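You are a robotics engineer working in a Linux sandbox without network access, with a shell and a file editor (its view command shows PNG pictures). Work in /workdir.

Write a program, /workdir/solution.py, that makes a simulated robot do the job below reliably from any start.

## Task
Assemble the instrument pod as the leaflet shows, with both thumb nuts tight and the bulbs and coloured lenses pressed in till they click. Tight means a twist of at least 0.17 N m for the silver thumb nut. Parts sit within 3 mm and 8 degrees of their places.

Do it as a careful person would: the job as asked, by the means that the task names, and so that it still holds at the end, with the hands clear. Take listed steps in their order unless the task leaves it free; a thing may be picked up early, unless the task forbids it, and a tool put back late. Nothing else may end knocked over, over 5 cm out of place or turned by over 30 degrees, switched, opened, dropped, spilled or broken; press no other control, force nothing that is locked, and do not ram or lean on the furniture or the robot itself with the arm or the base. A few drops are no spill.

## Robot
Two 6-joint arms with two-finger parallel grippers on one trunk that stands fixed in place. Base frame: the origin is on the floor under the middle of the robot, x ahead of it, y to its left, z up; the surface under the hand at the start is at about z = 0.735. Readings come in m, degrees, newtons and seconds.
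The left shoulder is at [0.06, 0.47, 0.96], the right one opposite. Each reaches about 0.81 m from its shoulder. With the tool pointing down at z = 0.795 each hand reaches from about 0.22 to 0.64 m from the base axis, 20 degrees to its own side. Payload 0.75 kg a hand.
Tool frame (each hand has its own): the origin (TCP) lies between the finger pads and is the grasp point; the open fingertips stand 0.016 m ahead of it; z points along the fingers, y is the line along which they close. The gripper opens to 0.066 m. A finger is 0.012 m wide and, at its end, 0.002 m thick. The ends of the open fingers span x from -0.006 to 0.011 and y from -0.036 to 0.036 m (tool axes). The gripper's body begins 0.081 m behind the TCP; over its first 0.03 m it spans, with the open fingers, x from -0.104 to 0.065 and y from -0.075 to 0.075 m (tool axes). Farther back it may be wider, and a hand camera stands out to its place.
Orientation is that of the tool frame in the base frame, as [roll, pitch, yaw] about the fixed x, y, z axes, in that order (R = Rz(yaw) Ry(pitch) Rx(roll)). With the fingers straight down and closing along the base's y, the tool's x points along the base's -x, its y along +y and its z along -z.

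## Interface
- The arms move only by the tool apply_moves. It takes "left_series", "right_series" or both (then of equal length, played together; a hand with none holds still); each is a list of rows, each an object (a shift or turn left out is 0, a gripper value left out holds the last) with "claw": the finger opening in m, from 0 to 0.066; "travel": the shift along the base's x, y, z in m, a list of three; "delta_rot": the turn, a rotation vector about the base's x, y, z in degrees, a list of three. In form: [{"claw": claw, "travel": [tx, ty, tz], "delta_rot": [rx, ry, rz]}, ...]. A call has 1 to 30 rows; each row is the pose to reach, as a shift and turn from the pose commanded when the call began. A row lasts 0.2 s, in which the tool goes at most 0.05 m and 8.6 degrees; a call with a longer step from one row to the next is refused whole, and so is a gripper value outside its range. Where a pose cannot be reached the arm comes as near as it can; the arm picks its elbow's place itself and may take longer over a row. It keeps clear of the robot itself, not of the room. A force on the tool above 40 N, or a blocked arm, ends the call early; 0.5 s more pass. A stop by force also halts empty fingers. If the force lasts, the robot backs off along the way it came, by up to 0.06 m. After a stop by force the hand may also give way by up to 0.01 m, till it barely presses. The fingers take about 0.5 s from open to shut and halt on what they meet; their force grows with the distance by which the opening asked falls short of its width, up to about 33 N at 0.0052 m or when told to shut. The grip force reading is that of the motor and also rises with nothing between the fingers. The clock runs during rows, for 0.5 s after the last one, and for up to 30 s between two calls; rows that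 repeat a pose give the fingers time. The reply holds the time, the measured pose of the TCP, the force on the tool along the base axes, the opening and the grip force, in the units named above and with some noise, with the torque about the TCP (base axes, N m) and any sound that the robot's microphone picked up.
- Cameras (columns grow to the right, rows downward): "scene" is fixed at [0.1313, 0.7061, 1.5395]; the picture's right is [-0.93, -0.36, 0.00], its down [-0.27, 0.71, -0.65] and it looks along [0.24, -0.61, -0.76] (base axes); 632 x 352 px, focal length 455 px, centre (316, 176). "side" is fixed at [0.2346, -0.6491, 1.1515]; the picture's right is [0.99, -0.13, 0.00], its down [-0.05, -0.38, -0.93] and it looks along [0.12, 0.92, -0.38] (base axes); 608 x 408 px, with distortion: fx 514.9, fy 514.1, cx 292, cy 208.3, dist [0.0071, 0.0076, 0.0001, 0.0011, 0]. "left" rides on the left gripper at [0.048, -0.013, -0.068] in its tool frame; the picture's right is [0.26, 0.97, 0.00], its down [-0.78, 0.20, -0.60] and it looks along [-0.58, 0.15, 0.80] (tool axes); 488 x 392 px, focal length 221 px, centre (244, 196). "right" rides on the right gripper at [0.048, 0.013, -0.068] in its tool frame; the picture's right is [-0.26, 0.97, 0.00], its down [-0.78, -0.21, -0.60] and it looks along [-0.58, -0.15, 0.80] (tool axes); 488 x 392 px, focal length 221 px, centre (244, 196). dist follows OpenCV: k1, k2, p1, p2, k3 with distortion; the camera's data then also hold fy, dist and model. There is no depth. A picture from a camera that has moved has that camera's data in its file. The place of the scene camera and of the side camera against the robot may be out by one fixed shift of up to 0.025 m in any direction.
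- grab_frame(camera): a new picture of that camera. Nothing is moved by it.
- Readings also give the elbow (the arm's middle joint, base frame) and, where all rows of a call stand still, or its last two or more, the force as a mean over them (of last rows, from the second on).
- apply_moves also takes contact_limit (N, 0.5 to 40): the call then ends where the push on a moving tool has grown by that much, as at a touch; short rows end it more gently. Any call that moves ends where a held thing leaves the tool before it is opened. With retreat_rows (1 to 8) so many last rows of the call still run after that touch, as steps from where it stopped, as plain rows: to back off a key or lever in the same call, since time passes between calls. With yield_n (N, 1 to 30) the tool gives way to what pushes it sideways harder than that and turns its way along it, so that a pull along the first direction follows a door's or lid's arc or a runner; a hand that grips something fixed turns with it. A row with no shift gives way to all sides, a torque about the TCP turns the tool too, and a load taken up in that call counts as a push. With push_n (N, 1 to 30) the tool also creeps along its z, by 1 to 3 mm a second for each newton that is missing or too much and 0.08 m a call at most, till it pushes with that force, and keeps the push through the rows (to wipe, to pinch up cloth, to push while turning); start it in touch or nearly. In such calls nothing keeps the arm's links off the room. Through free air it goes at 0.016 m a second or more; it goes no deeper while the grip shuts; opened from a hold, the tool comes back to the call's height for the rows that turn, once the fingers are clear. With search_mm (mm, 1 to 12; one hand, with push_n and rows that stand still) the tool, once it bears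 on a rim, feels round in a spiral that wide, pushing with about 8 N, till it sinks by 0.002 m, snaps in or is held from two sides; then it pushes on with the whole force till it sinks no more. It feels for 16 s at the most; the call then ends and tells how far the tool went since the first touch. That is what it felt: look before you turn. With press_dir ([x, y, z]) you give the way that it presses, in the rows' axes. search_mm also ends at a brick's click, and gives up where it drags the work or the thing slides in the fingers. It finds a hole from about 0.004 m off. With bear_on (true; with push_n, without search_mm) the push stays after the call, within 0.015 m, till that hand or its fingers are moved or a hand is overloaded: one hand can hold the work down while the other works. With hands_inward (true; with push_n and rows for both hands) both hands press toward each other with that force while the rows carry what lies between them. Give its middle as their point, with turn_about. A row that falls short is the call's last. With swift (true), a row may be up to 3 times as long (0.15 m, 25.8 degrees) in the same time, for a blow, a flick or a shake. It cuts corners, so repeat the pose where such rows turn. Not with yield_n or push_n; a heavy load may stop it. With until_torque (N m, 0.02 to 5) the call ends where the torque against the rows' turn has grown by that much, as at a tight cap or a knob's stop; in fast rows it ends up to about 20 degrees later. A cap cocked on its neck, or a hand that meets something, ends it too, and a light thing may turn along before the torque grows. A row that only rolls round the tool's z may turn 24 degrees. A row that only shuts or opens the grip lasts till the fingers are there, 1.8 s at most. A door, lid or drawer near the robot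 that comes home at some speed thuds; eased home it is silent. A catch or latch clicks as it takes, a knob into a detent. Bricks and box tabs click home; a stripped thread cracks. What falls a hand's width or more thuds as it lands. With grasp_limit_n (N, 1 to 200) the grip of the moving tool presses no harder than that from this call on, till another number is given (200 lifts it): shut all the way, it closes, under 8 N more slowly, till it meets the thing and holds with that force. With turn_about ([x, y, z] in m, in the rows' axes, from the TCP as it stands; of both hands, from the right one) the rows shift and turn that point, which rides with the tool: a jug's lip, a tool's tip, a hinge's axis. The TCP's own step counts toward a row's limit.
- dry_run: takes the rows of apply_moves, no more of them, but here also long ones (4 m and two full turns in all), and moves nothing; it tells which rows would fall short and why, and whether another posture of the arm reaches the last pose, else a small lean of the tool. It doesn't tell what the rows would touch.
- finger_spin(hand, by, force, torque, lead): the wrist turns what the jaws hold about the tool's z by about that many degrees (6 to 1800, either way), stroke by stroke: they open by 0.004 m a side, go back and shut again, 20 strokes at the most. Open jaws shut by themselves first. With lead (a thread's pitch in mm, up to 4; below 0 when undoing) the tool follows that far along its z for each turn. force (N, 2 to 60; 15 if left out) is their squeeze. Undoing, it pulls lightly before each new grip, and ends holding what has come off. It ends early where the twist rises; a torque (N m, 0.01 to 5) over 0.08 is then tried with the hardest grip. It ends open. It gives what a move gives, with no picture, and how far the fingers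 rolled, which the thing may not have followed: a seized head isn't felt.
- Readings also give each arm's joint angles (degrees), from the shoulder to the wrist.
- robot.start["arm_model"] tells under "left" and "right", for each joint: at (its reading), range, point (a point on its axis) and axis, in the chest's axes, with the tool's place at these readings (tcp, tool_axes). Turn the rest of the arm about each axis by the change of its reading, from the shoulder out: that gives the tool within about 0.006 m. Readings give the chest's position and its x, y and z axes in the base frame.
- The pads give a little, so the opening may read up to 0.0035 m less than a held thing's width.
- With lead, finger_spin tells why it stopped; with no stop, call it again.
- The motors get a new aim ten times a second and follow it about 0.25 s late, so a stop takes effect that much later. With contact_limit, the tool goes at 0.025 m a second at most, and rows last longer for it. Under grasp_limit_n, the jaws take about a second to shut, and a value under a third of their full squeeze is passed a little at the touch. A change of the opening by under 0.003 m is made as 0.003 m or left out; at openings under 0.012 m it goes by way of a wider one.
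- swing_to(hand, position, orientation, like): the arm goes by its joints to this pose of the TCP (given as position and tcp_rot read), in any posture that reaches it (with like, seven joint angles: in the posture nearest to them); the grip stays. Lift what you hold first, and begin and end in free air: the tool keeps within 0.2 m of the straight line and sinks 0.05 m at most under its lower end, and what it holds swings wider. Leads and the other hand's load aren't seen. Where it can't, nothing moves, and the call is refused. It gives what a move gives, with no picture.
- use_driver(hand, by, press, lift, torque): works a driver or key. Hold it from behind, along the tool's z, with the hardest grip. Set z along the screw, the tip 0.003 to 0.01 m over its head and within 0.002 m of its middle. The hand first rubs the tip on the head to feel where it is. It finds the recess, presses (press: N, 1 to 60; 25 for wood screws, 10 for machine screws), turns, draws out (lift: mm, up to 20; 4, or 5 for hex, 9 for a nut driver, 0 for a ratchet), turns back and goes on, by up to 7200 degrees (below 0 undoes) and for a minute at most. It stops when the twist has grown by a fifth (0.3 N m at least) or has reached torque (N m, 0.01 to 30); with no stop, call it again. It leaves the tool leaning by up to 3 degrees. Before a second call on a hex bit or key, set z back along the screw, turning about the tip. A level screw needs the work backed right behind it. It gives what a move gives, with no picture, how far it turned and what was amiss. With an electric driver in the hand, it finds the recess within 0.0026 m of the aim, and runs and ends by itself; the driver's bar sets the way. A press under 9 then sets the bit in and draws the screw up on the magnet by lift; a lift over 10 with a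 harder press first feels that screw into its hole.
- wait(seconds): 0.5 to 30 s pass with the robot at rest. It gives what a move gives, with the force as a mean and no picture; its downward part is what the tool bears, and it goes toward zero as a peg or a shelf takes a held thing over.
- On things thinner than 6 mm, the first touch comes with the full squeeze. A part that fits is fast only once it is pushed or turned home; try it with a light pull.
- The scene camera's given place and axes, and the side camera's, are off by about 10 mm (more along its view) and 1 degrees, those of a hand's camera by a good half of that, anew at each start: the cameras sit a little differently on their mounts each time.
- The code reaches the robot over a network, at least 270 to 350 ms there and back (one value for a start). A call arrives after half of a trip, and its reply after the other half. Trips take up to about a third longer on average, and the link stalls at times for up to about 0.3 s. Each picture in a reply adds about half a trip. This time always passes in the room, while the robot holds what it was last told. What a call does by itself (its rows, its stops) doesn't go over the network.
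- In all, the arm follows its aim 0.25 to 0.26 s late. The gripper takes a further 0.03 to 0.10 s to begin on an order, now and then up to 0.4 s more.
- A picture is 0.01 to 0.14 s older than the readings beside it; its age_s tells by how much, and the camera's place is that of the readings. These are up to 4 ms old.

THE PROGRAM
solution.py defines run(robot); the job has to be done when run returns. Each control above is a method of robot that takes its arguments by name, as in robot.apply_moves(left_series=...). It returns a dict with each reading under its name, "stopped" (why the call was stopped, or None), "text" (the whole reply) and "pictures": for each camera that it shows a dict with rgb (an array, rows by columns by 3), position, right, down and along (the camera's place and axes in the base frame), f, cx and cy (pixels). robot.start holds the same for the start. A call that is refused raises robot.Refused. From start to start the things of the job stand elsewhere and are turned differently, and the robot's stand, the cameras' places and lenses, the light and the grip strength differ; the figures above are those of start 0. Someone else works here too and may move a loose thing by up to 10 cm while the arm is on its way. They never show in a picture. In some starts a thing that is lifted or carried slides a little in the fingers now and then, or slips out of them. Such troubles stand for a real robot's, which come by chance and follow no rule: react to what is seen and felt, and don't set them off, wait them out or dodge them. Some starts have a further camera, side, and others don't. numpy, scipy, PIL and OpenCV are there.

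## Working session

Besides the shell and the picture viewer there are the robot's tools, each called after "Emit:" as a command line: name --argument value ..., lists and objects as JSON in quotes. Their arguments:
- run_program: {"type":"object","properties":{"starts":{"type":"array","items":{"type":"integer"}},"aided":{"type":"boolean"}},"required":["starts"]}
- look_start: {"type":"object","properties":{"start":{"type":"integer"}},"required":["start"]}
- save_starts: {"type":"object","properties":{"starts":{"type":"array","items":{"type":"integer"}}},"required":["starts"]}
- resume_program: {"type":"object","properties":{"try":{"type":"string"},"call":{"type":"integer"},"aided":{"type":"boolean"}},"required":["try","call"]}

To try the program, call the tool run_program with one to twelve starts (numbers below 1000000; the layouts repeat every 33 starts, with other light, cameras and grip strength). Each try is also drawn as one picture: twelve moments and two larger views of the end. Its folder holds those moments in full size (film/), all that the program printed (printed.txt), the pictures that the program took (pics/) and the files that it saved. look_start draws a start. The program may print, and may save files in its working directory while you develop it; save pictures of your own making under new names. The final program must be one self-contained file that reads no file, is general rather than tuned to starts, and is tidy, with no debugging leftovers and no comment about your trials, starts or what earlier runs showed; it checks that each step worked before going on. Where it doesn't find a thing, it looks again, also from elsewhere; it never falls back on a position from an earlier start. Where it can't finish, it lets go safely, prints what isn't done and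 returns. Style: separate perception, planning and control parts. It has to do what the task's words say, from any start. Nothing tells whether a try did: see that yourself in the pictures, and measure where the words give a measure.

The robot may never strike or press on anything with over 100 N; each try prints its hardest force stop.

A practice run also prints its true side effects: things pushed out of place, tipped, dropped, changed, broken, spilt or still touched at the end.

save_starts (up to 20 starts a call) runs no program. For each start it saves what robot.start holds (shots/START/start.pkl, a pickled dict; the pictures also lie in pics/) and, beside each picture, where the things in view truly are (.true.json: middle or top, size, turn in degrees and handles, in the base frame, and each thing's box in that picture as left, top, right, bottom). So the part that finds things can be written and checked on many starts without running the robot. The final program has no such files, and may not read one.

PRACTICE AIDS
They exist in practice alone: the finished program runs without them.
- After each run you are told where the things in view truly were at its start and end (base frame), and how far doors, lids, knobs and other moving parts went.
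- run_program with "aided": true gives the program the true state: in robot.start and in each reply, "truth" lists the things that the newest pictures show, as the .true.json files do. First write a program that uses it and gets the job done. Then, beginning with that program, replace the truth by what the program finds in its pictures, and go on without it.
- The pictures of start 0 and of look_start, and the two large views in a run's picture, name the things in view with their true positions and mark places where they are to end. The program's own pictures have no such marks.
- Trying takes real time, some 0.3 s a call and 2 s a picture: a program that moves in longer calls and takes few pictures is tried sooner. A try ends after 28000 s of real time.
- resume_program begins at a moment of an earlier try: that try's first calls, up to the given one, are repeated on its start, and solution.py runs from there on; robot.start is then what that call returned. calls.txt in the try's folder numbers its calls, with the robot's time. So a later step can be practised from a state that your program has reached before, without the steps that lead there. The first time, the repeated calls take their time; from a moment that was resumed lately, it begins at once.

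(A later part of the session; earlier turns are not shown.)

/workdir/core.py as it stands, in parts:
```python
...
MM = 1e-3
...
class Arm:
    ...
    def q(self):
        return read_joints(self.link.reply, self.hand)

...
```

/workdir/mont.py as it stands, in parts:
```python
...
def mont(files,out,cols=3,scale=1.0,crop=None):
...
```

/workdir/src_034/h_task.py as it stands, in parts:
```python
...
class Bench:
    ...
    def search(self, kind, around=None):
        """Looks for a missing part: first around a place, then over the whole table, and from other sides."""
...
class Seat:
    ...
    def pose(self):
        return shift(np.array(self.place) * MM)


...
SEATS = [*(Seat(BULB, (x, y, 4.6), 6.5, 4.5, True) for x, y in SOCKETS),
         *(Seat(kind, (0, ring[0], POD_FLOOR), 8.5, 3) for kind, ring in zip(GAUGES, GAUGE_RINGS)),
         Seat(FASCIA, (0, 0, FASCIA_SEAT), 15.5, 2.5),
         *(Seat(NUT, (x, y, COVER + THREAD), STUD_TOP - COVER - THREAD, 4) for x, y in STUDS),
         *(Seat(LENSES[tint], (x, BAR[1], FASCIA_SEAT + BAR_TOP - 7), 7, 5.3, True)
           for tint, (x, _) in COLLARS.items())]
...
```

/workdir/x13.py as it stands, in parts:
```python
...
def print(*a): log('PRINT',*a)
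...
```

Emit:
run_program --starts '[649,661,455,931,886,462,441,605,695,970]' --aided false

```text
start 649: the program ran to its end; ended at 1930 s after 1057 calls; force stops 0; side effects: none; picture: runs/034_start649/film.png
truly, at the start (base frame, m): black pod back middle [0.415, 0.02, 0.77], turned -90.0 degrees; speedometer middle [0.402, 0.337, 0.759], turned 129.0 degrees; fuel gauge middle [0.445, 0.217, 0.762], turned -96.0 degrees; teal pod fascia middle [0.532, 0.02, 0.759], turned -90.0 degrees; small panel bulb middle [0.298, 0.336, 0.741], turned -170.0 degrees; small panel bulb middle [0.326, 0.277, 0.751], turned -18.0 degrees; small panel bulb middle [0.314, 0.12, 0.751], turned 179.0 degrees; silver thumb nut middle [0.507, -0.123, 0.751], turned -51.0 degrees; silver thumb nut middle [0.578, -0.182, 0.751], turned 111.0 degrees; green warning lens middle [0.421, -0.3, 0.741], turned -78.0 degrees; blue warning lens middle [0.327, -0.201, 0.751], turned 175.0 degrees; red warning lens middle [0.417, -0.15, 0.751], turned 19.0 degrees; pod parts board middle [0.435, 0.02, 0.745], turned -90.0 degrees
truly, at the end (base frame, m): black pod back middle [0.408, 0.019, 0.77], turned -97.0 degrees; speedometer middle [0.416, 0.064, 0.766], turned -97.0 degrees; fuel gauge middle [0.403, -0.033, 0.766], turned -101.0 degrees; teal pod fascia middle [0.409, 0.02, 0.778], turned -96.0 degrees; small panel bulb middle [0.383, 0.014, 0.763], turned 68.0 degrees; small panel bulb middle [0.408, 0.011, 0.763], turned 159.0 degrees; small panel bulb middle [0.432, 0.008, 0.763], turned 171.0 degrees; silver thumb nut middle [0.397, -0.075, 0.789], turned 145.0 degrees; silver thumb nut middle [0.42, 0.113, 0.789], turned 112.0 degrees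; green warning lens middle [0.433, 0.009, 0.794], turned -171.0 degrees; blue warning lens middle [0.408, 0.012, 0.794], turned -173.0 degrees; red warning lens middle [0.383, 0.015, 0.794], turned -170.0 degrees; yellow patch lead middle [0.564, -0.465, 0.737]; red patch lead middle [0.564, -0.595, 0.737]; orange work shirt middle [0.639, 0.545, 0.781], its own corners (two of the hem, then the upper outer ends) [[0.599, 0.585, 0.737], [0.533, 0.51, 0.737], [0.655, 0.485, 0.736], [0.563, 0.651, 0.736]], the middle of its top edge [0.64, 0.547, 0.737], 12% lying open
A thumb nut is tight, with a twist of 0.23 N m read.
A thumb nut is tight, with a twist of 0.26 N m read.
The instrument pod is assembled.

start 661: the program ran to its end; ended at 1924 s after 1009 calls; force stops 0; side effects: none; picture: runs/034_start661/film.png
truly, at the start (base frame, m): black pod back middle [0.365, -0.03, 0.77], turned -90.0 degrees; speedometer middle [0.31, 0.314, 0.752], turned 131.0 degrees; fuel gauge middle [0.498, 0.202, 0.762], turned 6.0 degrees; teal pod fascia middle [0.482, -0.03, 0.759], turned -90.0 degrees; small panel bulb middle [0.224, 0.059, 0.741], turned -92.0 degrees; small panel bulb middle [0.209, 0.168, 0.741], turned -2.0 degrees; small panel bulb middle [0.292, 0.049, 0.751], turned -21.0 degrees; silver thumb nut middle [0.544, -0.199, 0.741], turned -9.0 degrees; silver thumb nut middle [0.523, -0.27, 0.751], turned -78.0 degrees; green warning lens middle [0.277, -0.183, 0.751], turned -171.0 degrees; blue warning lens middle [0.357, -0.341, 0.741], turned 102.0 degrees; red warning lens middle [0.481, -0.215, 0.751], turned 66.0 degrees; pod parts board middle [0.385, -0.03, 0.745], turned -90.0 degrees; yellow patch lead middle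 [0.514, -0.515, 0.737]; pod leaflet middle [0.72, -0.096, 0.868], turned -85.0 degrees; yellow plug middle [0.609, -0.479, 0.741], turned -90.0 degrees
truly, at the end (base frame, m): black pod back middle [0.365, -0.025, 0.77], turned -95.0 degrees; speedometer middle [0.37, 0.02, 0.766], turned -97.0 degrees; fuel gauge middle [0.362, -0.078, 0.766], turned -97.0 degrees; teal pod fascia middle [0.364, -0.024, 0.778], turned -95.0 degrees; small panel bulb middle [0.364, -0.033, 0.763], turned -36.0 degrees; small panel bulb middle [0.339, -0.03, 0.763], turned 70.0 degrees; small panel bulb middle [0.389, -0.035, 0.763], turned 172.0 degrees; silver thumb nut middle [0.373, 0.07, 0.789], turned 11.0 degrees; silver thumb nut middle [0.356, -0.119, 0.789], turned -67.0 degrees; green warning lens middle [0.389, -0.034, 0.794], turned -65.0 degrees; blue warning lens middle [0.364, -0.032, 0.794], turned -95.0 degrees; red warning lens middle [0.339, -0.03, 0.794], turned -79.0 degrees; yellow patch lead middle [0.514, -0.515, 0.737]; orange work shirt middle [0.589, 0.495, 0.781], its own corners (two of the hem, then the upper outer ends) [[0.549, 0.535, 0.737], [0.483, 0.461, 0.737], [0.605, 0.435, 0.736], [0.513, 0.602, 0.736]], the middle of its top edge [0.59, 0.497, 0.737], 12% lying open; yellow plug middle [0.609, -0.479, 0.741], turned -90.0 degrees; yellow plug middle [0.609, -0.551, 0.741], turned -90.0 degrees
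A thumb nut is tight, with a twist of 0.28 N m read.
A thumb nut is tight, with a twist of 0.29 N m read.
The instrument pod is assembled.

start 455: the program ran to its end; ended at 1887 s after 1026 calls; force stops 0; side effects: none; picture: runs/034_start455/film.png
truly, at the start (base frame, m): black pod back middle [0.407, 0.041, 0.77], turned -91.0 degrees; speedometer middle [0.448, 0.352, 0.759], turned -130.0 degrees; fuel gauge middle [0.44, 0.187, 0.762], turned 98.0 degrees; teal pod fascia middle [0.524, 0.039, 0.759], turned -91.0 degrees; small panel bulb middle [0.31, 0.272, 0.751], turned -164.0 degrees; small panel bulb middle [0.335, 0.12, 0.751], turned 94.0 degrees; small panel bulb middle [0.331, 0.079, 0.751], turned 92.0 degrees; silver thumb nut middle [0.608, -0.006, 0.741], turned -24.0 degrees; silver thumb nut middle [0.495, -0.235, 0.751], turned 133.0 degrees; green warning lens middle [0.426, -0.2, 0.751], turned 65.0 degrees; blue warning lens middle [0.283, -0.087, 0.751], turned -111.0 degrees; red warning lens middle [0.412, -0.134, 0.751], turned -166.0 degrees; pod parts board middle [0.427, 0.041, 0.745], turned -91.0 degrees
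truly, at the end (base frame, m): black pod back middle [0.396, 0.042, 0.77], turned -101.0 degrees; speedometer middle [0.406, 0.086, 0.766], turned -101.0 degrees; fuel gauge middle [0.387, -0.01, 0.766], turned -102.0 degrees; teal pod fascia middle [0.395, 0.042, 0.778], turned -101.0 degrees; small panel bulb middle [0.369, 0.039, 0.763], turned 79.0 degrees; small panel bulb middle [0.419, 0.029, 0.763], turned 167.0 degrees; small panel bulb middle [0.394, 0.034, 0.763], turned 167.0 degrees; silver thumb nut middle [0.414, 0.135, 0.789], turned -160.0 degrees; silver thumb nut middle [0.377, -0.051, 0.789], turned -55.0 degrees; green warning lens middle [0.418, 0.029, 0.794], turned -160.0 degrees; blue warning lens middle [0.394, 0.034, 0.794], turned -162.0 degrees; red warning lens middle [0.369, 0.039, 0.794], turned -88.0 degrees; yellow patch lead middle [0.564, -0.465, 0.737]; red patch lead middle [0.564, -0.595, 0.737]; orange work shirt middle [0.639, 0.545, 0.781], its own corners (two of the hem, then the upper outer ends) [[0.599, 0.585, 0.737], [0.533, 0.511, 0.737], [0.655, 0.485, 0.736], [0.563, 0.652, 0.736]], the middle of its top edge [0.64, 0.547, 0.737], 12% lying open
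A thumb nut is tight, with a twist of 0.30 N m read.
A thumb nut is tight, with a twist of 0.36 N m read.
The instrument pod is assembled.

start 931: the program ran to its end; ended at 2080 s after 1094 calls; force stops 0; side effects: none; picture: runs/034_start931/film.png
truly, at the start (base frame, m): black pod back middle [0.368, 0.108, 0.77], turned -89.0 degrees; speedometer middle [0.413, 0.359, 0.762], turned -113.0 degrees; fuel gauge middle [0.429, 0.431, 0.752], turned 85.0 degrees; teal pod fascia middle [0.485, 0.109, 0.759], turned -89.0 degrees; small panel bulb middle [0.259, 0.395, 0.751], turned -162.0 degrees; small panel bulb middle [0.299, 0.156, 0.751], turned -141.0 degrees; small panel bulb middle [0.258, 0.073, 0.751], turned -105.0 degrees; silver thumb nut middle [0.422, -0.042, 0.751], turned -135.0 degrees; silver thumb nut middle [0.548, -0.086, 0.748], turned 87.0 degrees; green warning lens middle [0.395, -0.143, 0.751], turned -89.0 degrees; blue warning lens middle [0.323, -0.203, 0.741], turned 6.0 degrees; red warning lens middle [0.563, 0.079, 0.741], turned -14.0 degrees; pod parts board middle [0.388, 0.108, 0.745], turned -89.0 degrees; pod leaflet middle [0.718, 0.156, 0.868], turned -84.0 degrees
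truly, at the end (base frame, m): black pod back middle [0.361, 0.112, 0.77], turned -99.0 degrees; speedometer middle [0.369, 0.156, 0.766], turned -98.0 degrees; fuel gauge middle [0.354, 0.059, 0.766], turned -99.0 degrees; teal pod fascia middle [0.361, 0.112, 0.778], turned -99.0 degrees; small panel bulb middle [0.335, 0.108, 0.763], turned 66.0 degrees; small panel bulb middle [0.384, 0.1, 0.763], turned -159.0 degrees; small panel bulb middle [0.36, 0.104, 0.763], turned 82.0 degrees; silver thumb nut middle [0.376, 0.206, 0.789], turned 41.0 degrees; silver thumb nut middle [0.346, 0.018, 0.789], turned 66.0 degrees; green warning lens middle [0.384, 0.1, 0.794], turned -84.0 degrees; blue warning lens middle [0.359, 0.104, 0.794], turned -55.0 degrees; red warning lens middle [0.335, 0.108, 0.794], turned 96.0 degrees; red patch lead middle [0.514, -0.495, 0.737]; yellow patch lead middle [0.514, -0.365, 0.737]; red plug middle [0.609, -0.459, 0.741], turned -90.0 degrees; yellow plug middle [0.609, -0.401, 0.741], turned -90.0 degrees
A thumb nut is tight, with a twist of 0.29 N m read.
Trying again: the thumb nut has moved
A thumb nut is tight, with a twist of 0.31 N m read.
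The instrument pod is assembled.

start 886: the program ran to its end; ended at 2006 s after 1096 calls; force stops 0; side effects: none; picture: runs/034_start886/film.png
truly, at the start (base frame, m): black pod back middle [0.317, -0.032, 0.77], turned -89.0 degrees; speedometer middle [0.311, 0.152, 0.762], turned -117.0 degrees; fuel gauge middle [0.477, 0.2, 0.762], turned -129.0 degrees; teal pod fascia middle [0.434, -0.03, 0.759], turned -89.0 degrees; small panel bulb middle [0.205, 0.257, 0.751], turned -128.0 degrees; small panel bulb middle [0.206, -0.032, 0.751], turned 37.0 degrees; small panel bulb middle [0.227, 0.078, 0.751], turned -157.0 degrees; silver thumb nut middle [0.35, -0.217, 0.751], turned -175.0 degrees; silver thumb nut middle [0.496, -0.316, 0.746], turned 133.0 degrees; green warning lens middle [0.236, 0.047, 0.751], turned 44.0 degrees; blue warning lens middle [0.26, -0.294, 0.751], turned -22.0 degrees; red warning lens middle [0.388, -0.203, 0.751], turned 18.0 degrees; pod parts board middle [0.337, -0.032, 0.745], turned -89.0 degrees; pod leaflet middle [0.655, 0.045, 0.868], turned -99.0 degrees
truly, at the end (base frame, m): black pod back middle [0.318, -0.027, 0.77], turned -95.0 degrees; speedometer middle [0.323, 0.018, 0.766], turned -97.0 degrees; fuel gauge middle [0.315, -0.08, 0.766], turned -98.0 degrees; teal pod fascia middle [0.317, -0.027, 0.778], turned -95.0 degrees; small panel bulb middle [0.292, -0.033, 0.763], turned 72.0 degrees; small panel bulb middle [0.342, -0.037, 0.763], turned 54.0 degrees; small panel bulb middle [0.317, -0.035, 0.763], turned 70.0 degrees; silver thumb nut middle [0.326, 0.067, 0.789], turned 81.0 degrees; silver thumb nut middle [0.31, -0.122, 0.789], turned -142.0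 degrees; green warning lens middle [0.342, -0.037, 0.794], turned 70.0 degrees; blue warning lens middle [0.317, -0.035, 0.794], turned -95.0 degrees; red warning lens middle [0.292, -0.033, 0.794], turned -79.0 degrees; orange work shirt middle [0.539, 0.495, 0.781], its own corners (two of the hem, then the upper outer ends) [[0.499, 0.535, 0.737], [0.433, 0.46, 0.737], [0.555, 0.435, 0.736], [0.463, 0.601, 0.736]], the middle of its top edge [0.54, 0.497, 0.737], 12% lying open; yellow patch lead middle [0.464, -0.515, 0.737]; yellow plug middle [0.559, -0.479, 0.741], turned -90.0 degrees; red patch lead middle [0.464, -0.645, 0.737]
Trying again: the bulb has moved
Trying again: the bulb was not where it had been
A thumb nut is tight, with a twist of 0.29 N m read.
A thumb nut is tight, with a twist of 0.25 N m read.
The instrument pod is assembled.

start 462: the program ran to its end; ended at 1849 s after 1042 calls; force stops 0; side effects: none; picture: runs/034_start462/film.png
truly, at the start (base frame, m): black pod back middle [0.393, 0.125, 0.77], turned -91.0 degrees; speedometer middle [0.461, 0.448, 0.757], turned -1.0 degrees; fuel gauge middle [0.459, 0.367, 0.762], turned 37.0 degrees; teal pod fascia middle [0.51, 0.122, 0.759], turned -91.0 degrees; small panel bulb middle [0.281, 0.174, 0.751], turned -34.0 degrees; small panel bulb middle [0.306, 0.325, 0.751], turned -104.0 degrees; small panel bulb middle [0.29, 0.072, 0.751], turned -144.0 degrees; silver thumb nut middle [0.505, -0.04, 0.751], turned 147.0 degrees; silver thumb nut middle [0.525, -0.14, 0.751], turned 96.0 degrees; green warning lens middle [0.287, -0.117, 0.751], turned 159.0 degrees; blue warning lens middle [0.427, -0.079, 0.751], turned 65.0 degrees; red warning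 lens middle [0.567, -0.011, 0.741], turned -28.0 degrees; pod parts board middle [0.413, 0.124, 0.745], turned -91.0 degrees
truly, at the end (base frame, m): black pod back middle [0.388, 0.13, 0.77], turned -98.0 degrees; speedometer middle [0.395, 0.175, 0.766], turned -100.0 degrees; fuel gauge middle [0.382, 0.077, 0.766], turned -101.0 degrees; teal pod fascia middle [0.388, 0.131, 0.778], turned -98.0 degrees; small panel bulb middle [0.387, 0.122, 0.763], turned 157.0 degrees; small panel bulb middle [0.362, 0.126, 0.763], turned 68.0 degrees; small panel bulb middle [0.412, 0.119, 0.763], turned -172.0 degrees; silver thumb nut middle [0.401, 0.224, 0.789], turned -5.0 degrees; silver thumb nut middle [0.375, 0.036, 0.789], turned 93.0 degrees; green warning lens middle [0.411, 0.12, 0.794], turned -99.0 degrees; blue warning lens middle [0.386, 0.123, 0.794], turned -143.0 degrees; red warning lens middle [0.362, 0.126, 0.794], turned 97.0 degrees; red patch lead middle [0.564, -0.495, 0.737]; yellow patch lead middle [0.564, -0.365, 0.737]
A thumb nut is tight, with a twist of 0.26 N m read.
A thumb nut is tight, with a twist of 0.27 N m read.
The instrument pod is assembled.

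start 441: the program ran to its end; ended at 1891 s after 989 calls; force stops 0; side effects: none; picture: runs/034_start441/film.png
truly, at the start (base frame, m): black pod back middle [0.363, 0.017, 0.77], turned -88.0 degrees; speedometer middle [0.308, 0.368, 0.752], turned 174.0 degrees; fuel gauge middle [0.513, 0.229, 0.762], turned -3.0 degrees; teal pod fascia middle [0.48, 0.021, 0.759], turned -88.0 degrees; small panel bulb middle [0.251, 0.306, 0.751], turned 59.0 degrees; small panel bulb middle [0.276, 0.146, 0.751], turned 42.0 degrees; small panel bulb middle [0.243, 0.068, 0.751], turned -107.0 degrees; silver thumb nut middle [0.397, -0.158, 0.751], turned 119.0 degrees; silver thumb nut middle [0.502, -0.187, 0.751], turned -23.0 degrees; green warning lens middle [0.417, -0.263, 0.751], turned -67.0 degrees; blue warning lens middle [0.313, -0.138, 0.751], turned -75.0 degrees; red warning lens middle [0.485, -0.118, 0.751], turned -103.0 degrees; pod parts board middle [0.383, 0.018, 0.745], turned -88.0 degrees; pod leaflet middle [0.693, 0.111, 0.868], turned -82.0 degrees; yellow patch lead middle [0.514, -0.465, 0.737]; yellow plug middle [0.609, -0.429, 0.741], turned -90.0 degrees
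truly, at the end (base frame, m): black pod back middle [0.359, 0.027, 0.77], turned -99.0 degrees; speedometer middle [0.368, 0.071, 0.766], turned -100.0 degrees; fuel gauge middle [0.352, -0.026, 0.766], turned -96.0 degrees; teal pod fascia middle [0.359, 0.027, 0.778], turned -99.0 degrees; small panel bulb middle [0.333, 0.023, 0.763], turned 66.0 degrees; small panel bulb middle [0.358, 0.019, 0.763], turned 81.0 degrees; small panel bulb middle [0.382, 0.015, 0.763], turned -144.0 degrees; silver thumb nut middle [0.374, 0.121, 0.789], turned 127.0 degrees; silver thumb nut middle [0.344, -0.067, 0.789], turned 13.0 degrees; green warning lens middle [0.383, 0.015, 0.794], turned -83.0 degrees; blue warning lens middle [0.358, 0.019, 0.794], turned -85.0 degrees; yellow patch lead middle [0.514, -0.465, 0.737]; orange work shirt middle [0.589, 0.545, 0.781], its own corners (two of the hem, then the upper outer ends) [[0.549, 0.585, 0.737], [0.483, 0.511, 0.737], [0.605, 0.485, 0.736], [0.513, 0.652, 0.736]], the middle of its top edge [0.59, 0.547, 0.737], 12% lying open; red patch lead middle [0.514, -0.595, 0.737]; yellow plug middle [0.609, -0.429, 0.741], turned -90.0 degrees; yellow plug middle [0.609, -0.501, 0.741], turned -90.0 degrees
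A thumb nut is tight, with a twist of 0.30 N m read.
A thumb nut is tight, with a twist of 0.30 N m read.
The instrument pod is assembled.

start 605: the program ran to its end; ended at 1994 s after 1077 calls; force stops 0; side effects: none; picture: runs/034_start605/film.png
truly, at the start (base frame, m): black pod back middle [0.413, 0.145, 0.77], turned -91.0 degrees; speedometer middle [0.434, 0.457, 0.759], turned -176.0 degrees; fuel gauge middle [0.401, 0.36, 0.762], turned -103.0 degrees; teal pod fascia middle [0.53, 0.142, 0.759], turned -91.0 degrees; small panel bulb middle [0.355, 0.457, 0.741], turned 146.0 degrees; small panel bulb middle [0.281, 0.334, 0.741], turned -177.0 degrees; small panel bulb middle [0.332, 0.22, 0.751], turned -112.0 degrees; silver thumb nut middle [0.437, -0.02, 0.751], turned 114.0 degrees; silver thumb nut middle [0.567, -0.106, 0.751], turned -124.0 degrees; green warning lens middle [0.322, -0.007, 0.751], turned 133.0 degrees; blue warning lens middle [0.412, -0.089, 0.751], turned -124.0 degrees; red warning lens middle [0.372, -0.011, 0.751], turned -180.0 degrees; pod parts board middle [0.433, 0.144, 0.745], turned -91.0 degrees; pod leaflet middle [0.76, 0.249, 0.868], turned -90.0 degrees
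truly, at the end (base frame, m): black pod back middle [0.408, 0.15, 0.77], turned -96.0 degrees; speedometer middle [0.414, 0.194, 0.766], turned -97.0 degrees; fuel gauge middle [0.403, 0.097, 0.766], turned -99.0 degrees; teal pod fascia middle [0.408, 0.15, 0.778], turned -97.0 degrees; small panel bulb middle [0.382, 0.144, 0.763], turned 68.0 degrees; small panel bulb middle [0.407, 0.142, 0.763], turned -110.0 degrees; small panel bulb middle [0.432, 0.139, 0.763], turned -157.0 degrees; silver thumb nut middle [0.419, 0.244, 0.789], turned -118.0 degrees; silver thumb nut middle [0.397, 0.055, 0.789], turned -178.0 degrees; green warning lens middle [0.432, 0.139, 0.794], turned -98.0 degrees; blue warning lens middle [0.407, 0.142, 0.794], turned -142.0 degrees; red warning lens middle [0.382, 0.145, 0.794], turned -112.0 degrees; red patch lead middle [0.564, -0.445, 0.737]; yellow patch lead middle [0.564, -0.315, 0.737]; pod parts board middle [0.433, 0.145, 0.745], turned -91.0 degrees
A thumb nut is tight, with a twist of 0.31 N m read.
A thumb nut is tight, with a twist of 0.30 N m read.
The instrument pod is assembled.

start 695: the program ran to its end; ended at 1911 s after 1067 calls; force stops 0; side effects: none; picture: runs/034_start695/film.png
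truly, at the start (base frame, m): black pod back middle [0.465, -0.03, 0.77], turned -90.0 degrees; speedometer middle [0.609, 0.159, 0.762], turned 66.0 degrees; fuel gauge middle [0.51, 0.263, 0.762], turned 115.0 degrees; teal pod fascia middle [0.582, -0.03, 0.759], turned -90.0 degrees; small panel bulb middle [0.359, 0.04, 0.751], turned 146.0 degrees; small panel bulb middle [0.348, 0.184, 0.751], turned 27.0 degrees; small panel bulb middle [0.398, -0.072, 0.751], turned 83.0 degrees; silver thumb nut middle [0.6, -0.208, 0.751], turned -113.0 degrees; silver thumb nut middle [0.55, -0.297, 0.751], turned -54.0 degrees; green warning lens middle [0.39, -0.227, 0.751], turned -167.0 degrees; blue warning lens middle [0.354, -0.159, 0.751], turned -91.0 degrees; red warning lens middle [0.642, -0.219, 0.741], turned -104.0 degrees; yellow patch lead middle [0.614, -0.515, 0.737]; pod parts board middle [0.485, -0.03, 0.745], turned -90.0 degrees; yellow plug middle [0.709, -0.479, 0.741], turned -90.0 degrees; yellow plug middle [0.709, -0.551, 0.741], turned -90.0 degrees
truly, at the end (base frame, m): black pod back middle [0.462, -0.028, 0.77], turned -99.0 degrees; speedometer middle [0.47, 0.017, 0.766], turned -99.0 degrees; fuel gauge middle [0.455, -0.08, 0.766], turned -95.0 degrees; teal pod fascia middle [0.462, -0.028, 0.778], turned -99.0 degrees; small panel bulb middle [0.461, -0.035, 0.763], turned -174.0 degrees; small panel bulb middle [0.436, -0.032, 0.763], turned 158.0 degrees; small panel bulb middle [0.485, -0.039, 0.763], turned 171.0 degrees; silver thumb nut middle [0.476, 0.066, 0.789], turned 175.0 degrees; silver thumb nut middle [0.448, -0.121, 0.789], turned 96.0 degrees; green warning lens middle [0.485, -0.04, 0.794], turned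 -100.0 degrees; blue warning lens middle [0.46, -0.036, 0.794], turned -175.0 degrees; red warning lens middle [0.436, -0.032, 0.794], turned -174.0 degrees; yellow patch lead middle [0.614, -0.515, 0.737]
Trying again: the fingers missed the thumb nut
A thumb nut is tight, with a twist of 0.31 N m read.
A thumb nut is tight, with a twist of 0.31 N m read.
The instrument pod is assembled.

start 970: the program ran to its end; ended at 1980 s after 1069 calls; force stops 0; side effects: none; picture: runs/034_start970/film.png
truly, at the start (base frame, m): black pod back middle [0.415, 0.02, 0.77], turned -90.0 degrees; speedometer middle [0.461, 0.241, 0.762], turned -2.0 degrees; fuel gauge middle [0.601, 0.26, 0.752], turned -78.0 degrees; teal pod fascia middle [0.519, 0.033, 0.759], turned 89.0 degrees; small panel bulb middle [0.294, 0.157, 0.751], turned 11.0 degrees; small panel bulb middle [0.313, 0.346, 0.741], turned 104.0 degrees; small panel bulb middle [0.281, 0.038, 0.741], turned -179.0 degrees; silver thumb nut middle [0.596, -0.022, 0.741], turned 76.0 degrees; silver thumb nut middle [0.533, -0.307, 0.741], turned -52.0 degrees; green warning lens middle [0.317, -0.028, 0.751], turned 155.0 degrees; blue warning lens middle [0.293, -0.114, 0.751], turned -166.0 degrees; red warning lens middle [0.61, -0.084, 0.741], turned -66.0 degrees; pod parts board middle [0.435, 0.02, 0.745], turned -90.0 degrees
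truly, at the end (base frame, m): black pod back middle [0.412, 0.021, 0.77], turned -93.0 degrees; speedometer middle [0.417, 0.066, 0.766], turned -92.0 degrees; fuel gauge middle [0.412, -0.032, 0.766], turned -96.0 degrees; teal pod fascia middle [0.412, 0.021, 0.778], turned -93.0 degrees; small panel bulb middle [0.436, 0.012, 0.763], turned 162.0 degrees; small panel bulb middle [0.387, 0.014, 0.763], turned 72.0 degrees; small panel bulb middle [0.411, 0.013, 0.763], turned -162.0 degrees; silver thumb nut middle [0.417, 0.116, 0.789], turned 16.0 degrees; silver thumb nut middle [0.407, -0.074, 0.789], turned -123.0 degrees; green warning lens middle [0.437, 0.012, 0.794], turned -95.0 degrees; blue warning lens middle [0.412, 0.013, 0.794], turned -167.0 degrees; red warning lens middle [0.387, 0.014, 0.794], turned -92.0 degrees; yellow patch lead middle [0.564, -0.465, 0.737]; red patch lead middle [0.564, -0.595, 0.737]; orange work shirt middle [0.639, 0.545, 0.781], its own corners (two of the hem, then the upper outer ends) [[0.599, 0.585, 0.737], [0.533, 0.511, 0.737], [0.655, 0.485, 0.736], [0.563, 0.652, 0.736]], the middle of its top edge [0.64, 0.547, 0.737], 12% lying open
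A thumb nut is tight, with a twist of 0.27 N m read.
A thumb nut is tight, with a twist of 0.26 N m read.
The instrument pod is assembled.
```

View /workdir/runs/034_start441/film.png

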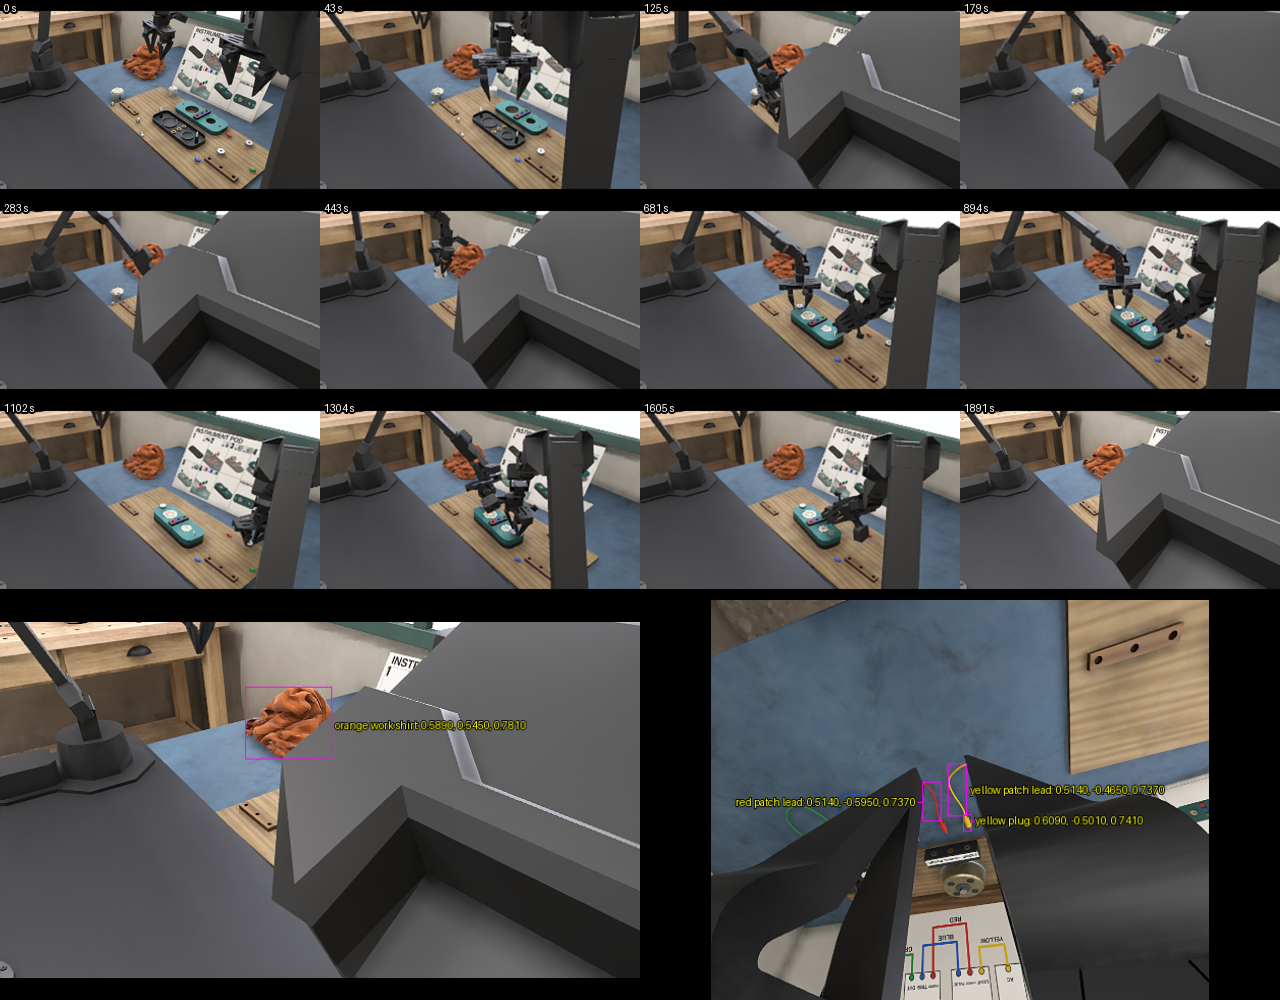

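```bash
cd /workdir && cmp solution.py final_034.py && cmp solution.py runs/034_start441/solution.py && echo same; ls runs/034_start441/film; ls runs/034_start441/pics | tail -8; tail -25 runs/034_start441/calls.txt | cut -c1-160; cat mont.py
```

```text
same
00_0s.png
01_43s.png
02_125s.png
03_179s.png
04_283s.png
05_443s.png
06_681s.png
07_894s.png
08_1102s.png
09_1304s.png
10_1605s.png
11_1891s.png
987_right.json
987_right.png
989_right.json
989_right.png
992_right.json
992_right.png
994_right.json
994_right.png
965 1851.0 s grab_frame
966 1853.2 s swing_to
967 1855.2 s swing_to
968 1857.2 s swing_to
969 1857.7 s grab_frame
970 1859.6 s apply_moves
971 1860.0 s grab_frame
972 1862.1 s apply_moves
973 1864.4 s apply_moves
974 1866.4 s apply_moves
975 1867.9 s apply_moves
976 1869.3 s apply_moves
977 1870.8 s apply_moves
978 1872.3 s apply_moves
979 1873.8 s apply_moves
980 1875.4 s apply_moves
981 1877.6 s apply_moves
982 1879.0 s apply_moves
983 1880.3 s apply_moves
984 1882.4 s apply_moves
985 1885.0 s swing_to
986 1885.4 s grab_frame
987 1887.8 s swing_to
988 1888.2 s grab_frame
989 1890.7 s swing_to
import sys
from PIL import Image, ImageDraw
def mont(files,out,cols=3,scale=1.0,crop=None):
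    ims=[]
    for f in files:
        im=Image.open(f).convert('RGB')
        if crop: im=im.crop(crop)
        if scale!=1: im=im.resize((int(im.width*scale),int(im.height*scale)),Image.LANCZOS)
        ImageDraw.Draw(im).text((3,3),f.split('/')[-1],fill=(255,255,0))
        ims.append(im)
    w=max(i.width for i in ims);h=max(i.height for i in ims)
    W=Image.new('RGB',(w*min(cols,len(ims)),h*((len(ims)+cols-1)//cols)))
    for k,i in enumerate(ims): W.paste(i,((k%cols)*w,(k//cols)*h))
    W.save(out)
if __name__=='__main__':
    mont(sys.argv[4:],sys.argv[1],int(sys.argv[2]),float(sys.argv[3]))
```

```bash
cd /workdir && cat > m41.py <<'E'
import glob,re
from mont import mont
def last(s,n):
    f=sorted(glob.glob(f'runs/034_start{s}/pics/*.png'),key=lambda p:int(re.search(r'/(\d+)_',p.split('pics')[1])[1]))
    return f[-n:]
mont(last(441,4),'v/a.png',2,1.4)
mont([last(s,1)[0] for s in (649,661,455,931,886,462,441,605,695,970)],'v/b.png',4,0.85)
E
python3 m41.py; sed -n '/    def run/,$p' src/h_task.py | head -70
```

```text
(no output)
```

View /workdir/v/a.png

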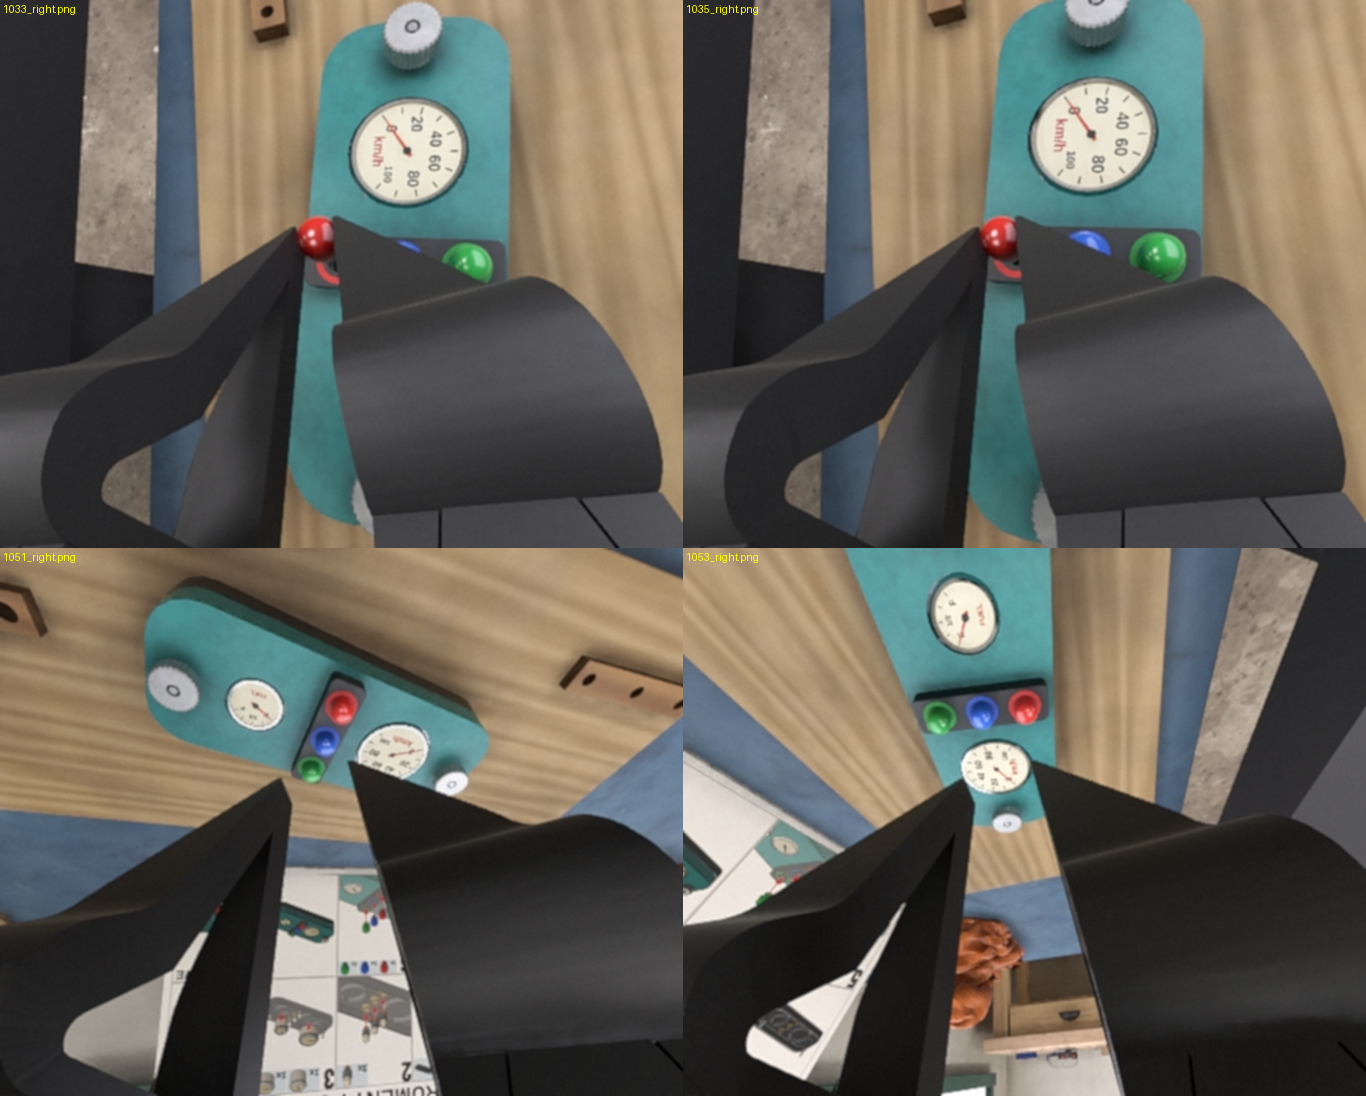

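View /workdir/v/b.png

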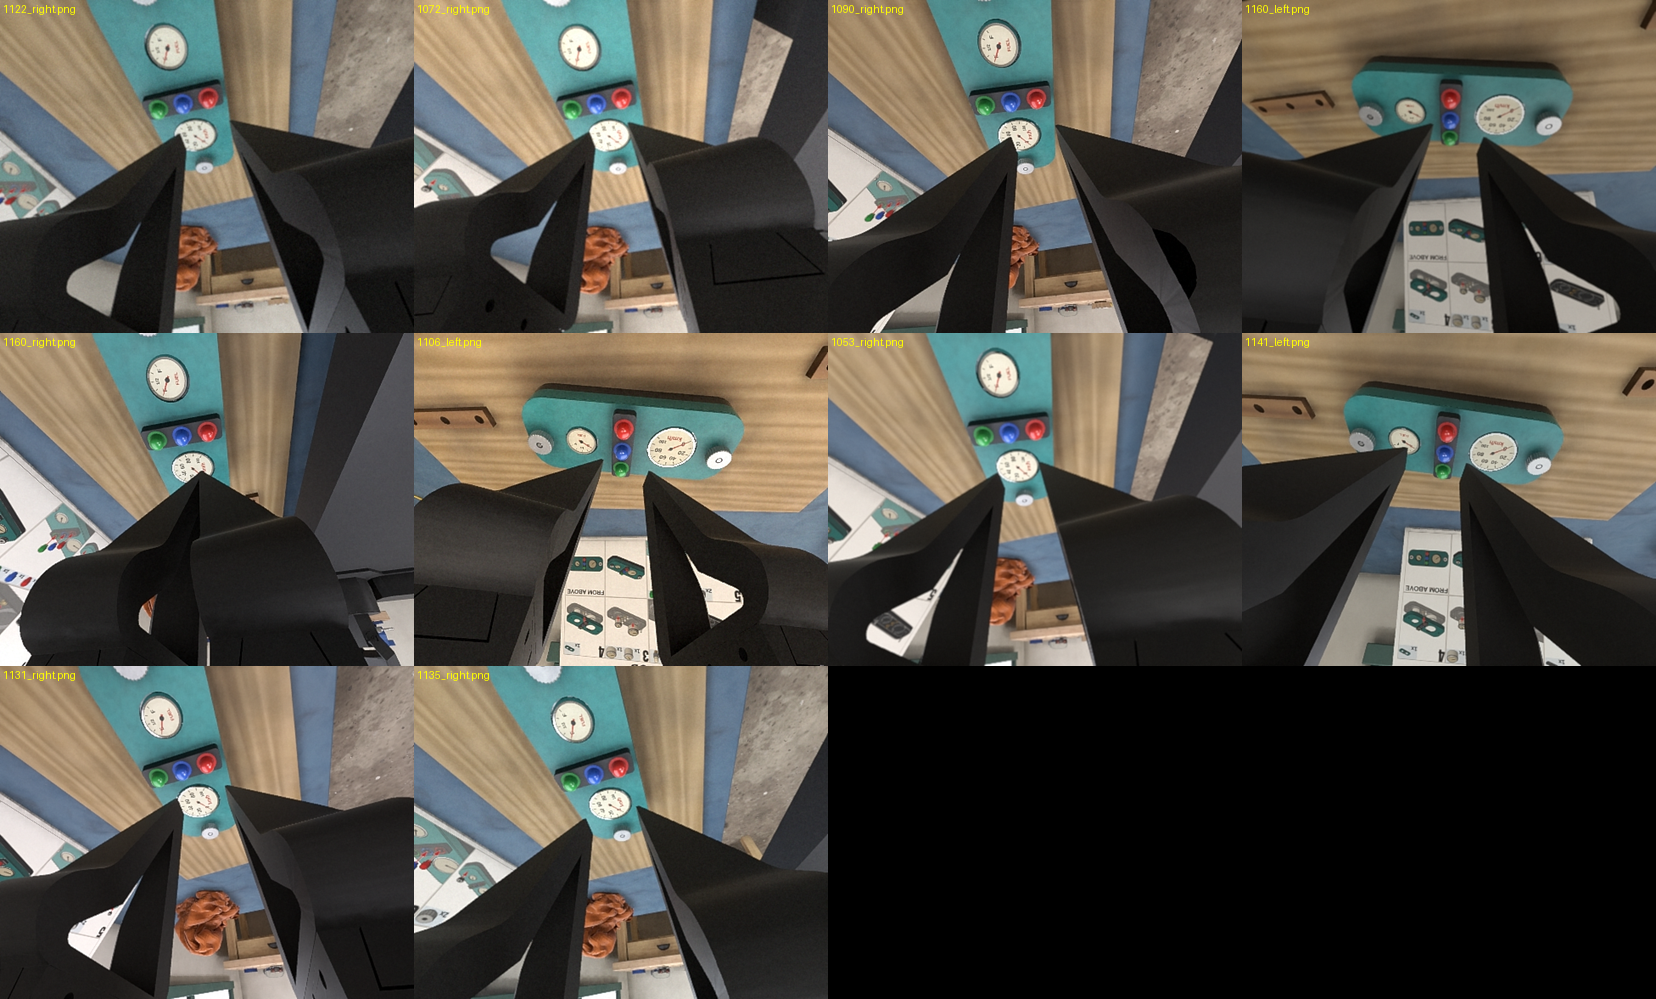

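```bash
cd /workdir && cat > m42.py <<'E'
import numpy as np
from core import SEATS,MM
# true end poses from the run's reply: pod, speedometer, fuel, fascia (x,y,turn); bulbs; nuts; green, blue, red (x,y), mm
T={649:[(408,19,-97),(416,64,-97),(403,-33,-101),(409,20,-96),[(383,14),(408,11),(432,8)],[(397,-75),(420,113)],(433,9),(408,12),(383,15)],
661:[(365,-25,-95),(370,20,-97),(362,-78,-97),(364,-24,-95),[(364,-33),(339,-30),(389,-35)],[(373,70),(356,-119)],(389,-34),(364,-32),(339,-30)],
455:[(396,42,-101),(406,86,-101),(387,-10,-102),(395,42,-101),[(369,39),(419,29),(394,34)],[(414,135),(377,-51)],(418,29),(394,34),(369,39)],
931:[(361,112,-99),(369,156,-98),(354,59,-99),(361,112,-99),[(335,108),(384,100),(360,104)],[(376,206),(346,18)],(384,100),(359,104),(335,108)],
886:[(318,-27,-95),(323,18,-97),(315,-80,-98),(317,-27,-95),[(292,-33),(342,-37),(317,-35)],[(326,67),(310,-122)],(342,-37),(317,-35),(292,-33)],
462:[(388,130,-98),(395,175,-100),(382,77,-101),(388,131,-98),[(387,122),(362,126),(412,119)],[(401,224),(375,36)],(411,120),(386,123),(362,126)],
441:[(359,27,-99),(368,71,-100),(352,-26,-96),(359,27,-99),[(333,23),(358,19),(382,15)],[(374,121),(344,-67)],(383,15),(358,19),None],
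605:[(408,150,-96),(414,194,-97),(403,97,-99),(408,150,-97),[(382,144),(407,142),(432,139)],[(419,244),(397,55)],(432,139),(407,142),(382,145)],
695:[(462,-28,-99),(470,17,-99),(455,-80,-95),(462,-28,-99),[(461,-35),(436,-32),(485,-39)],[(476,66),(448,-121)],(485,-40),(460,-36),(436,-32)],
970:[(412,21,-93),(417,66,-92),(412,-32,-96),(412,21,-93),[(436,12),(387,14),(411,13)],[(417,116),(407,-74)],(437,12),(412,13),(387,14)]}
for s,(pod,sp,fu,fa,bu,nu,g,b,r) in T.items():
    a=np.radians(pod[2]+90);R=np.array([[np.cos(a),-np.sin(a)],[np.sin(a),np.cos(a)]]);e={}
    for name,ps in (('speedometer',[sp]),('fuel gauge',[fu]),('fascia',[fa]),('bulb',bu),('thumb nut',nu),('green lens',[g]),('blue lens',[b]),('red lens',[r])):
        S=[(q.pose[:3,:3]@q.kind.middle+q.pose[:3,3])[:2]/MM for q in SEATS if q.kind.name==name]
        if ps[0]: e[name]=max(min(np.linalg.norm(R.T@(np.array(p[:2])-pod[:2])-q) for q in S) for p in ps)
    k=max(e,key=e.get);print(s,'worst %.1f mm (%s)'%(e[k],k),'worst turn',max(abs(p[2]-pod[2]) for p in (sp,fu,fa)))
E
python3 m42.py; grep -n "^import\|^from" solution.py; grep -n -i "open(\|pickle\|truth\|\.load\|imread\|imwrite\|trial\|debug\|TODO" solution.py; cmp solution.py runs/034_start970/solution.py && echo unchanged; grep -n "def " src/h_task.py | tail -22; tail -42 solution.py
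```

```text
649 worst 2.5 mm (speedometer) worst turn 4
661 worst 1.6 mm (fuel gauge) worst turn 2
455 worst 1.4 mm (speedometer) worst turn 1
931 worst 1.4 mm (fuel gauge) worst turn 1
886 worst 1.6 mm (fuel gauge) worst turn 3
462 worst 1.5 mm (green lens) worst turn 3
441 worst 2.0 mm (speedometer) worst turn 3
605 worst 1.5 mm (speedometer) worst turn 3
695 worst 1.3 mm (fuel gauge) worst turn 4
970 worst 2.8 mm (fuel gauge) worst turn 3
7:import itertools
8:import re
9:from contextlib import contextmanager
10:from dataclasses import dataclass
11:from functools import cached_property
13:import cv2
14:import numpy as np
15:from scipy.ndimage import gaussian_filter1d
16:from scipy.spatial import ConvexHull, cKDTree
17:from scipy.spatial.distance import cdist
18:from scipy.spatial.transform import Rotation
2067:        return route(self.calibration, self.q, q, self.opening, self.load, self.other_arm())
2079:        q = self.calibration.joints(overhead(pose, self.opening, self.load), bend)
2086:        if lowest(self.pose, self.opening, self.load) < SAFE_HEIGHT - 3 * MM:
2087:            self.line(shift(3 * MM * Z) @ overhead(self.pose, self.opening, self.load))
2097:                            self.opening, self.load):
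unchanged
241:    def bring(self, part, seat):
268:    def put_back(self, arm, part):
276:    def empty_hands(self, part):
305:    def pose(self):
324:    def height(self, arm, goal):
328:    def descend(self, arm, seat, goal, tool):
340:    def enter(self, arm, seat, spun):
360:    def press(self, arm, tool, most):
371:    def thumb(self, arm, part):
384:    def approach(self, arm, tool):
395:    def place(self, arm, part, seat, transfer):
404:    def sits(self, views, part):
418:    def seen_in_seat(self, arm, part):
429:    def confirm(self, arm, part, seat):
447:    def choose(self, seat):
457:    def fit(self, seat):
469:    def turn_home(self, nut, twists):
501:    def tighten(self, nut):
504:        def attempt(number):
515:    def build(self, to_do):
525:    def withdraw(self):
537:def run(robot):
        def attempt(number):
            if number:
                self.find_pod(self.nearest(nut.middle))
            self.turn_home(nut, twists)

        persist(8, attempt)
        twist = np.sort(twists)[-3]
        if twist < TIGHT:
            raise Failed(f"the fingers slip on the thumb nut at a twist of {twist:.2f} N m")
        print(f"A thumb nut is tight, with a twist of {twist:.2f} N m read.")

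    def build(self, to_do):
        """Works through a list of seats, and takes each off it when it is done."""
        self.survey()
        while to_do:
            self.misses = [[] for _ in SIDE]
            part = persist(7, lambda _: self.fit(to_do[0]))
            if part.kind is NUT:
                self.tighten(part)
            to_do.pop(0)

    def withdraw(self):
        """Lets go of whatever is still held, as low as the hand can safely get, and takes both hands away."""
        for arm in self.arms:
            try:
                if arm.held:
                    self.put_back(arm, Part(arm.held.kind, arm.held.pose))
                arm.rise()
                arm.park()
            except Failed as trouble:
                print(f"The {arm.hand} hand was not taken away: {trouble}")


def run(robot):
    job, to_do = Assembly(robot), list(SEATS)
    try:
        job.build(to_do)
        print("The instrument pod is assembled.")
    except Failed as trouble:
        print(f"Stopped because {trouble}. Not done: {', '.join(seat.kind.name for seat in to_do)}.")
    finally:
        job.withdraw()
```

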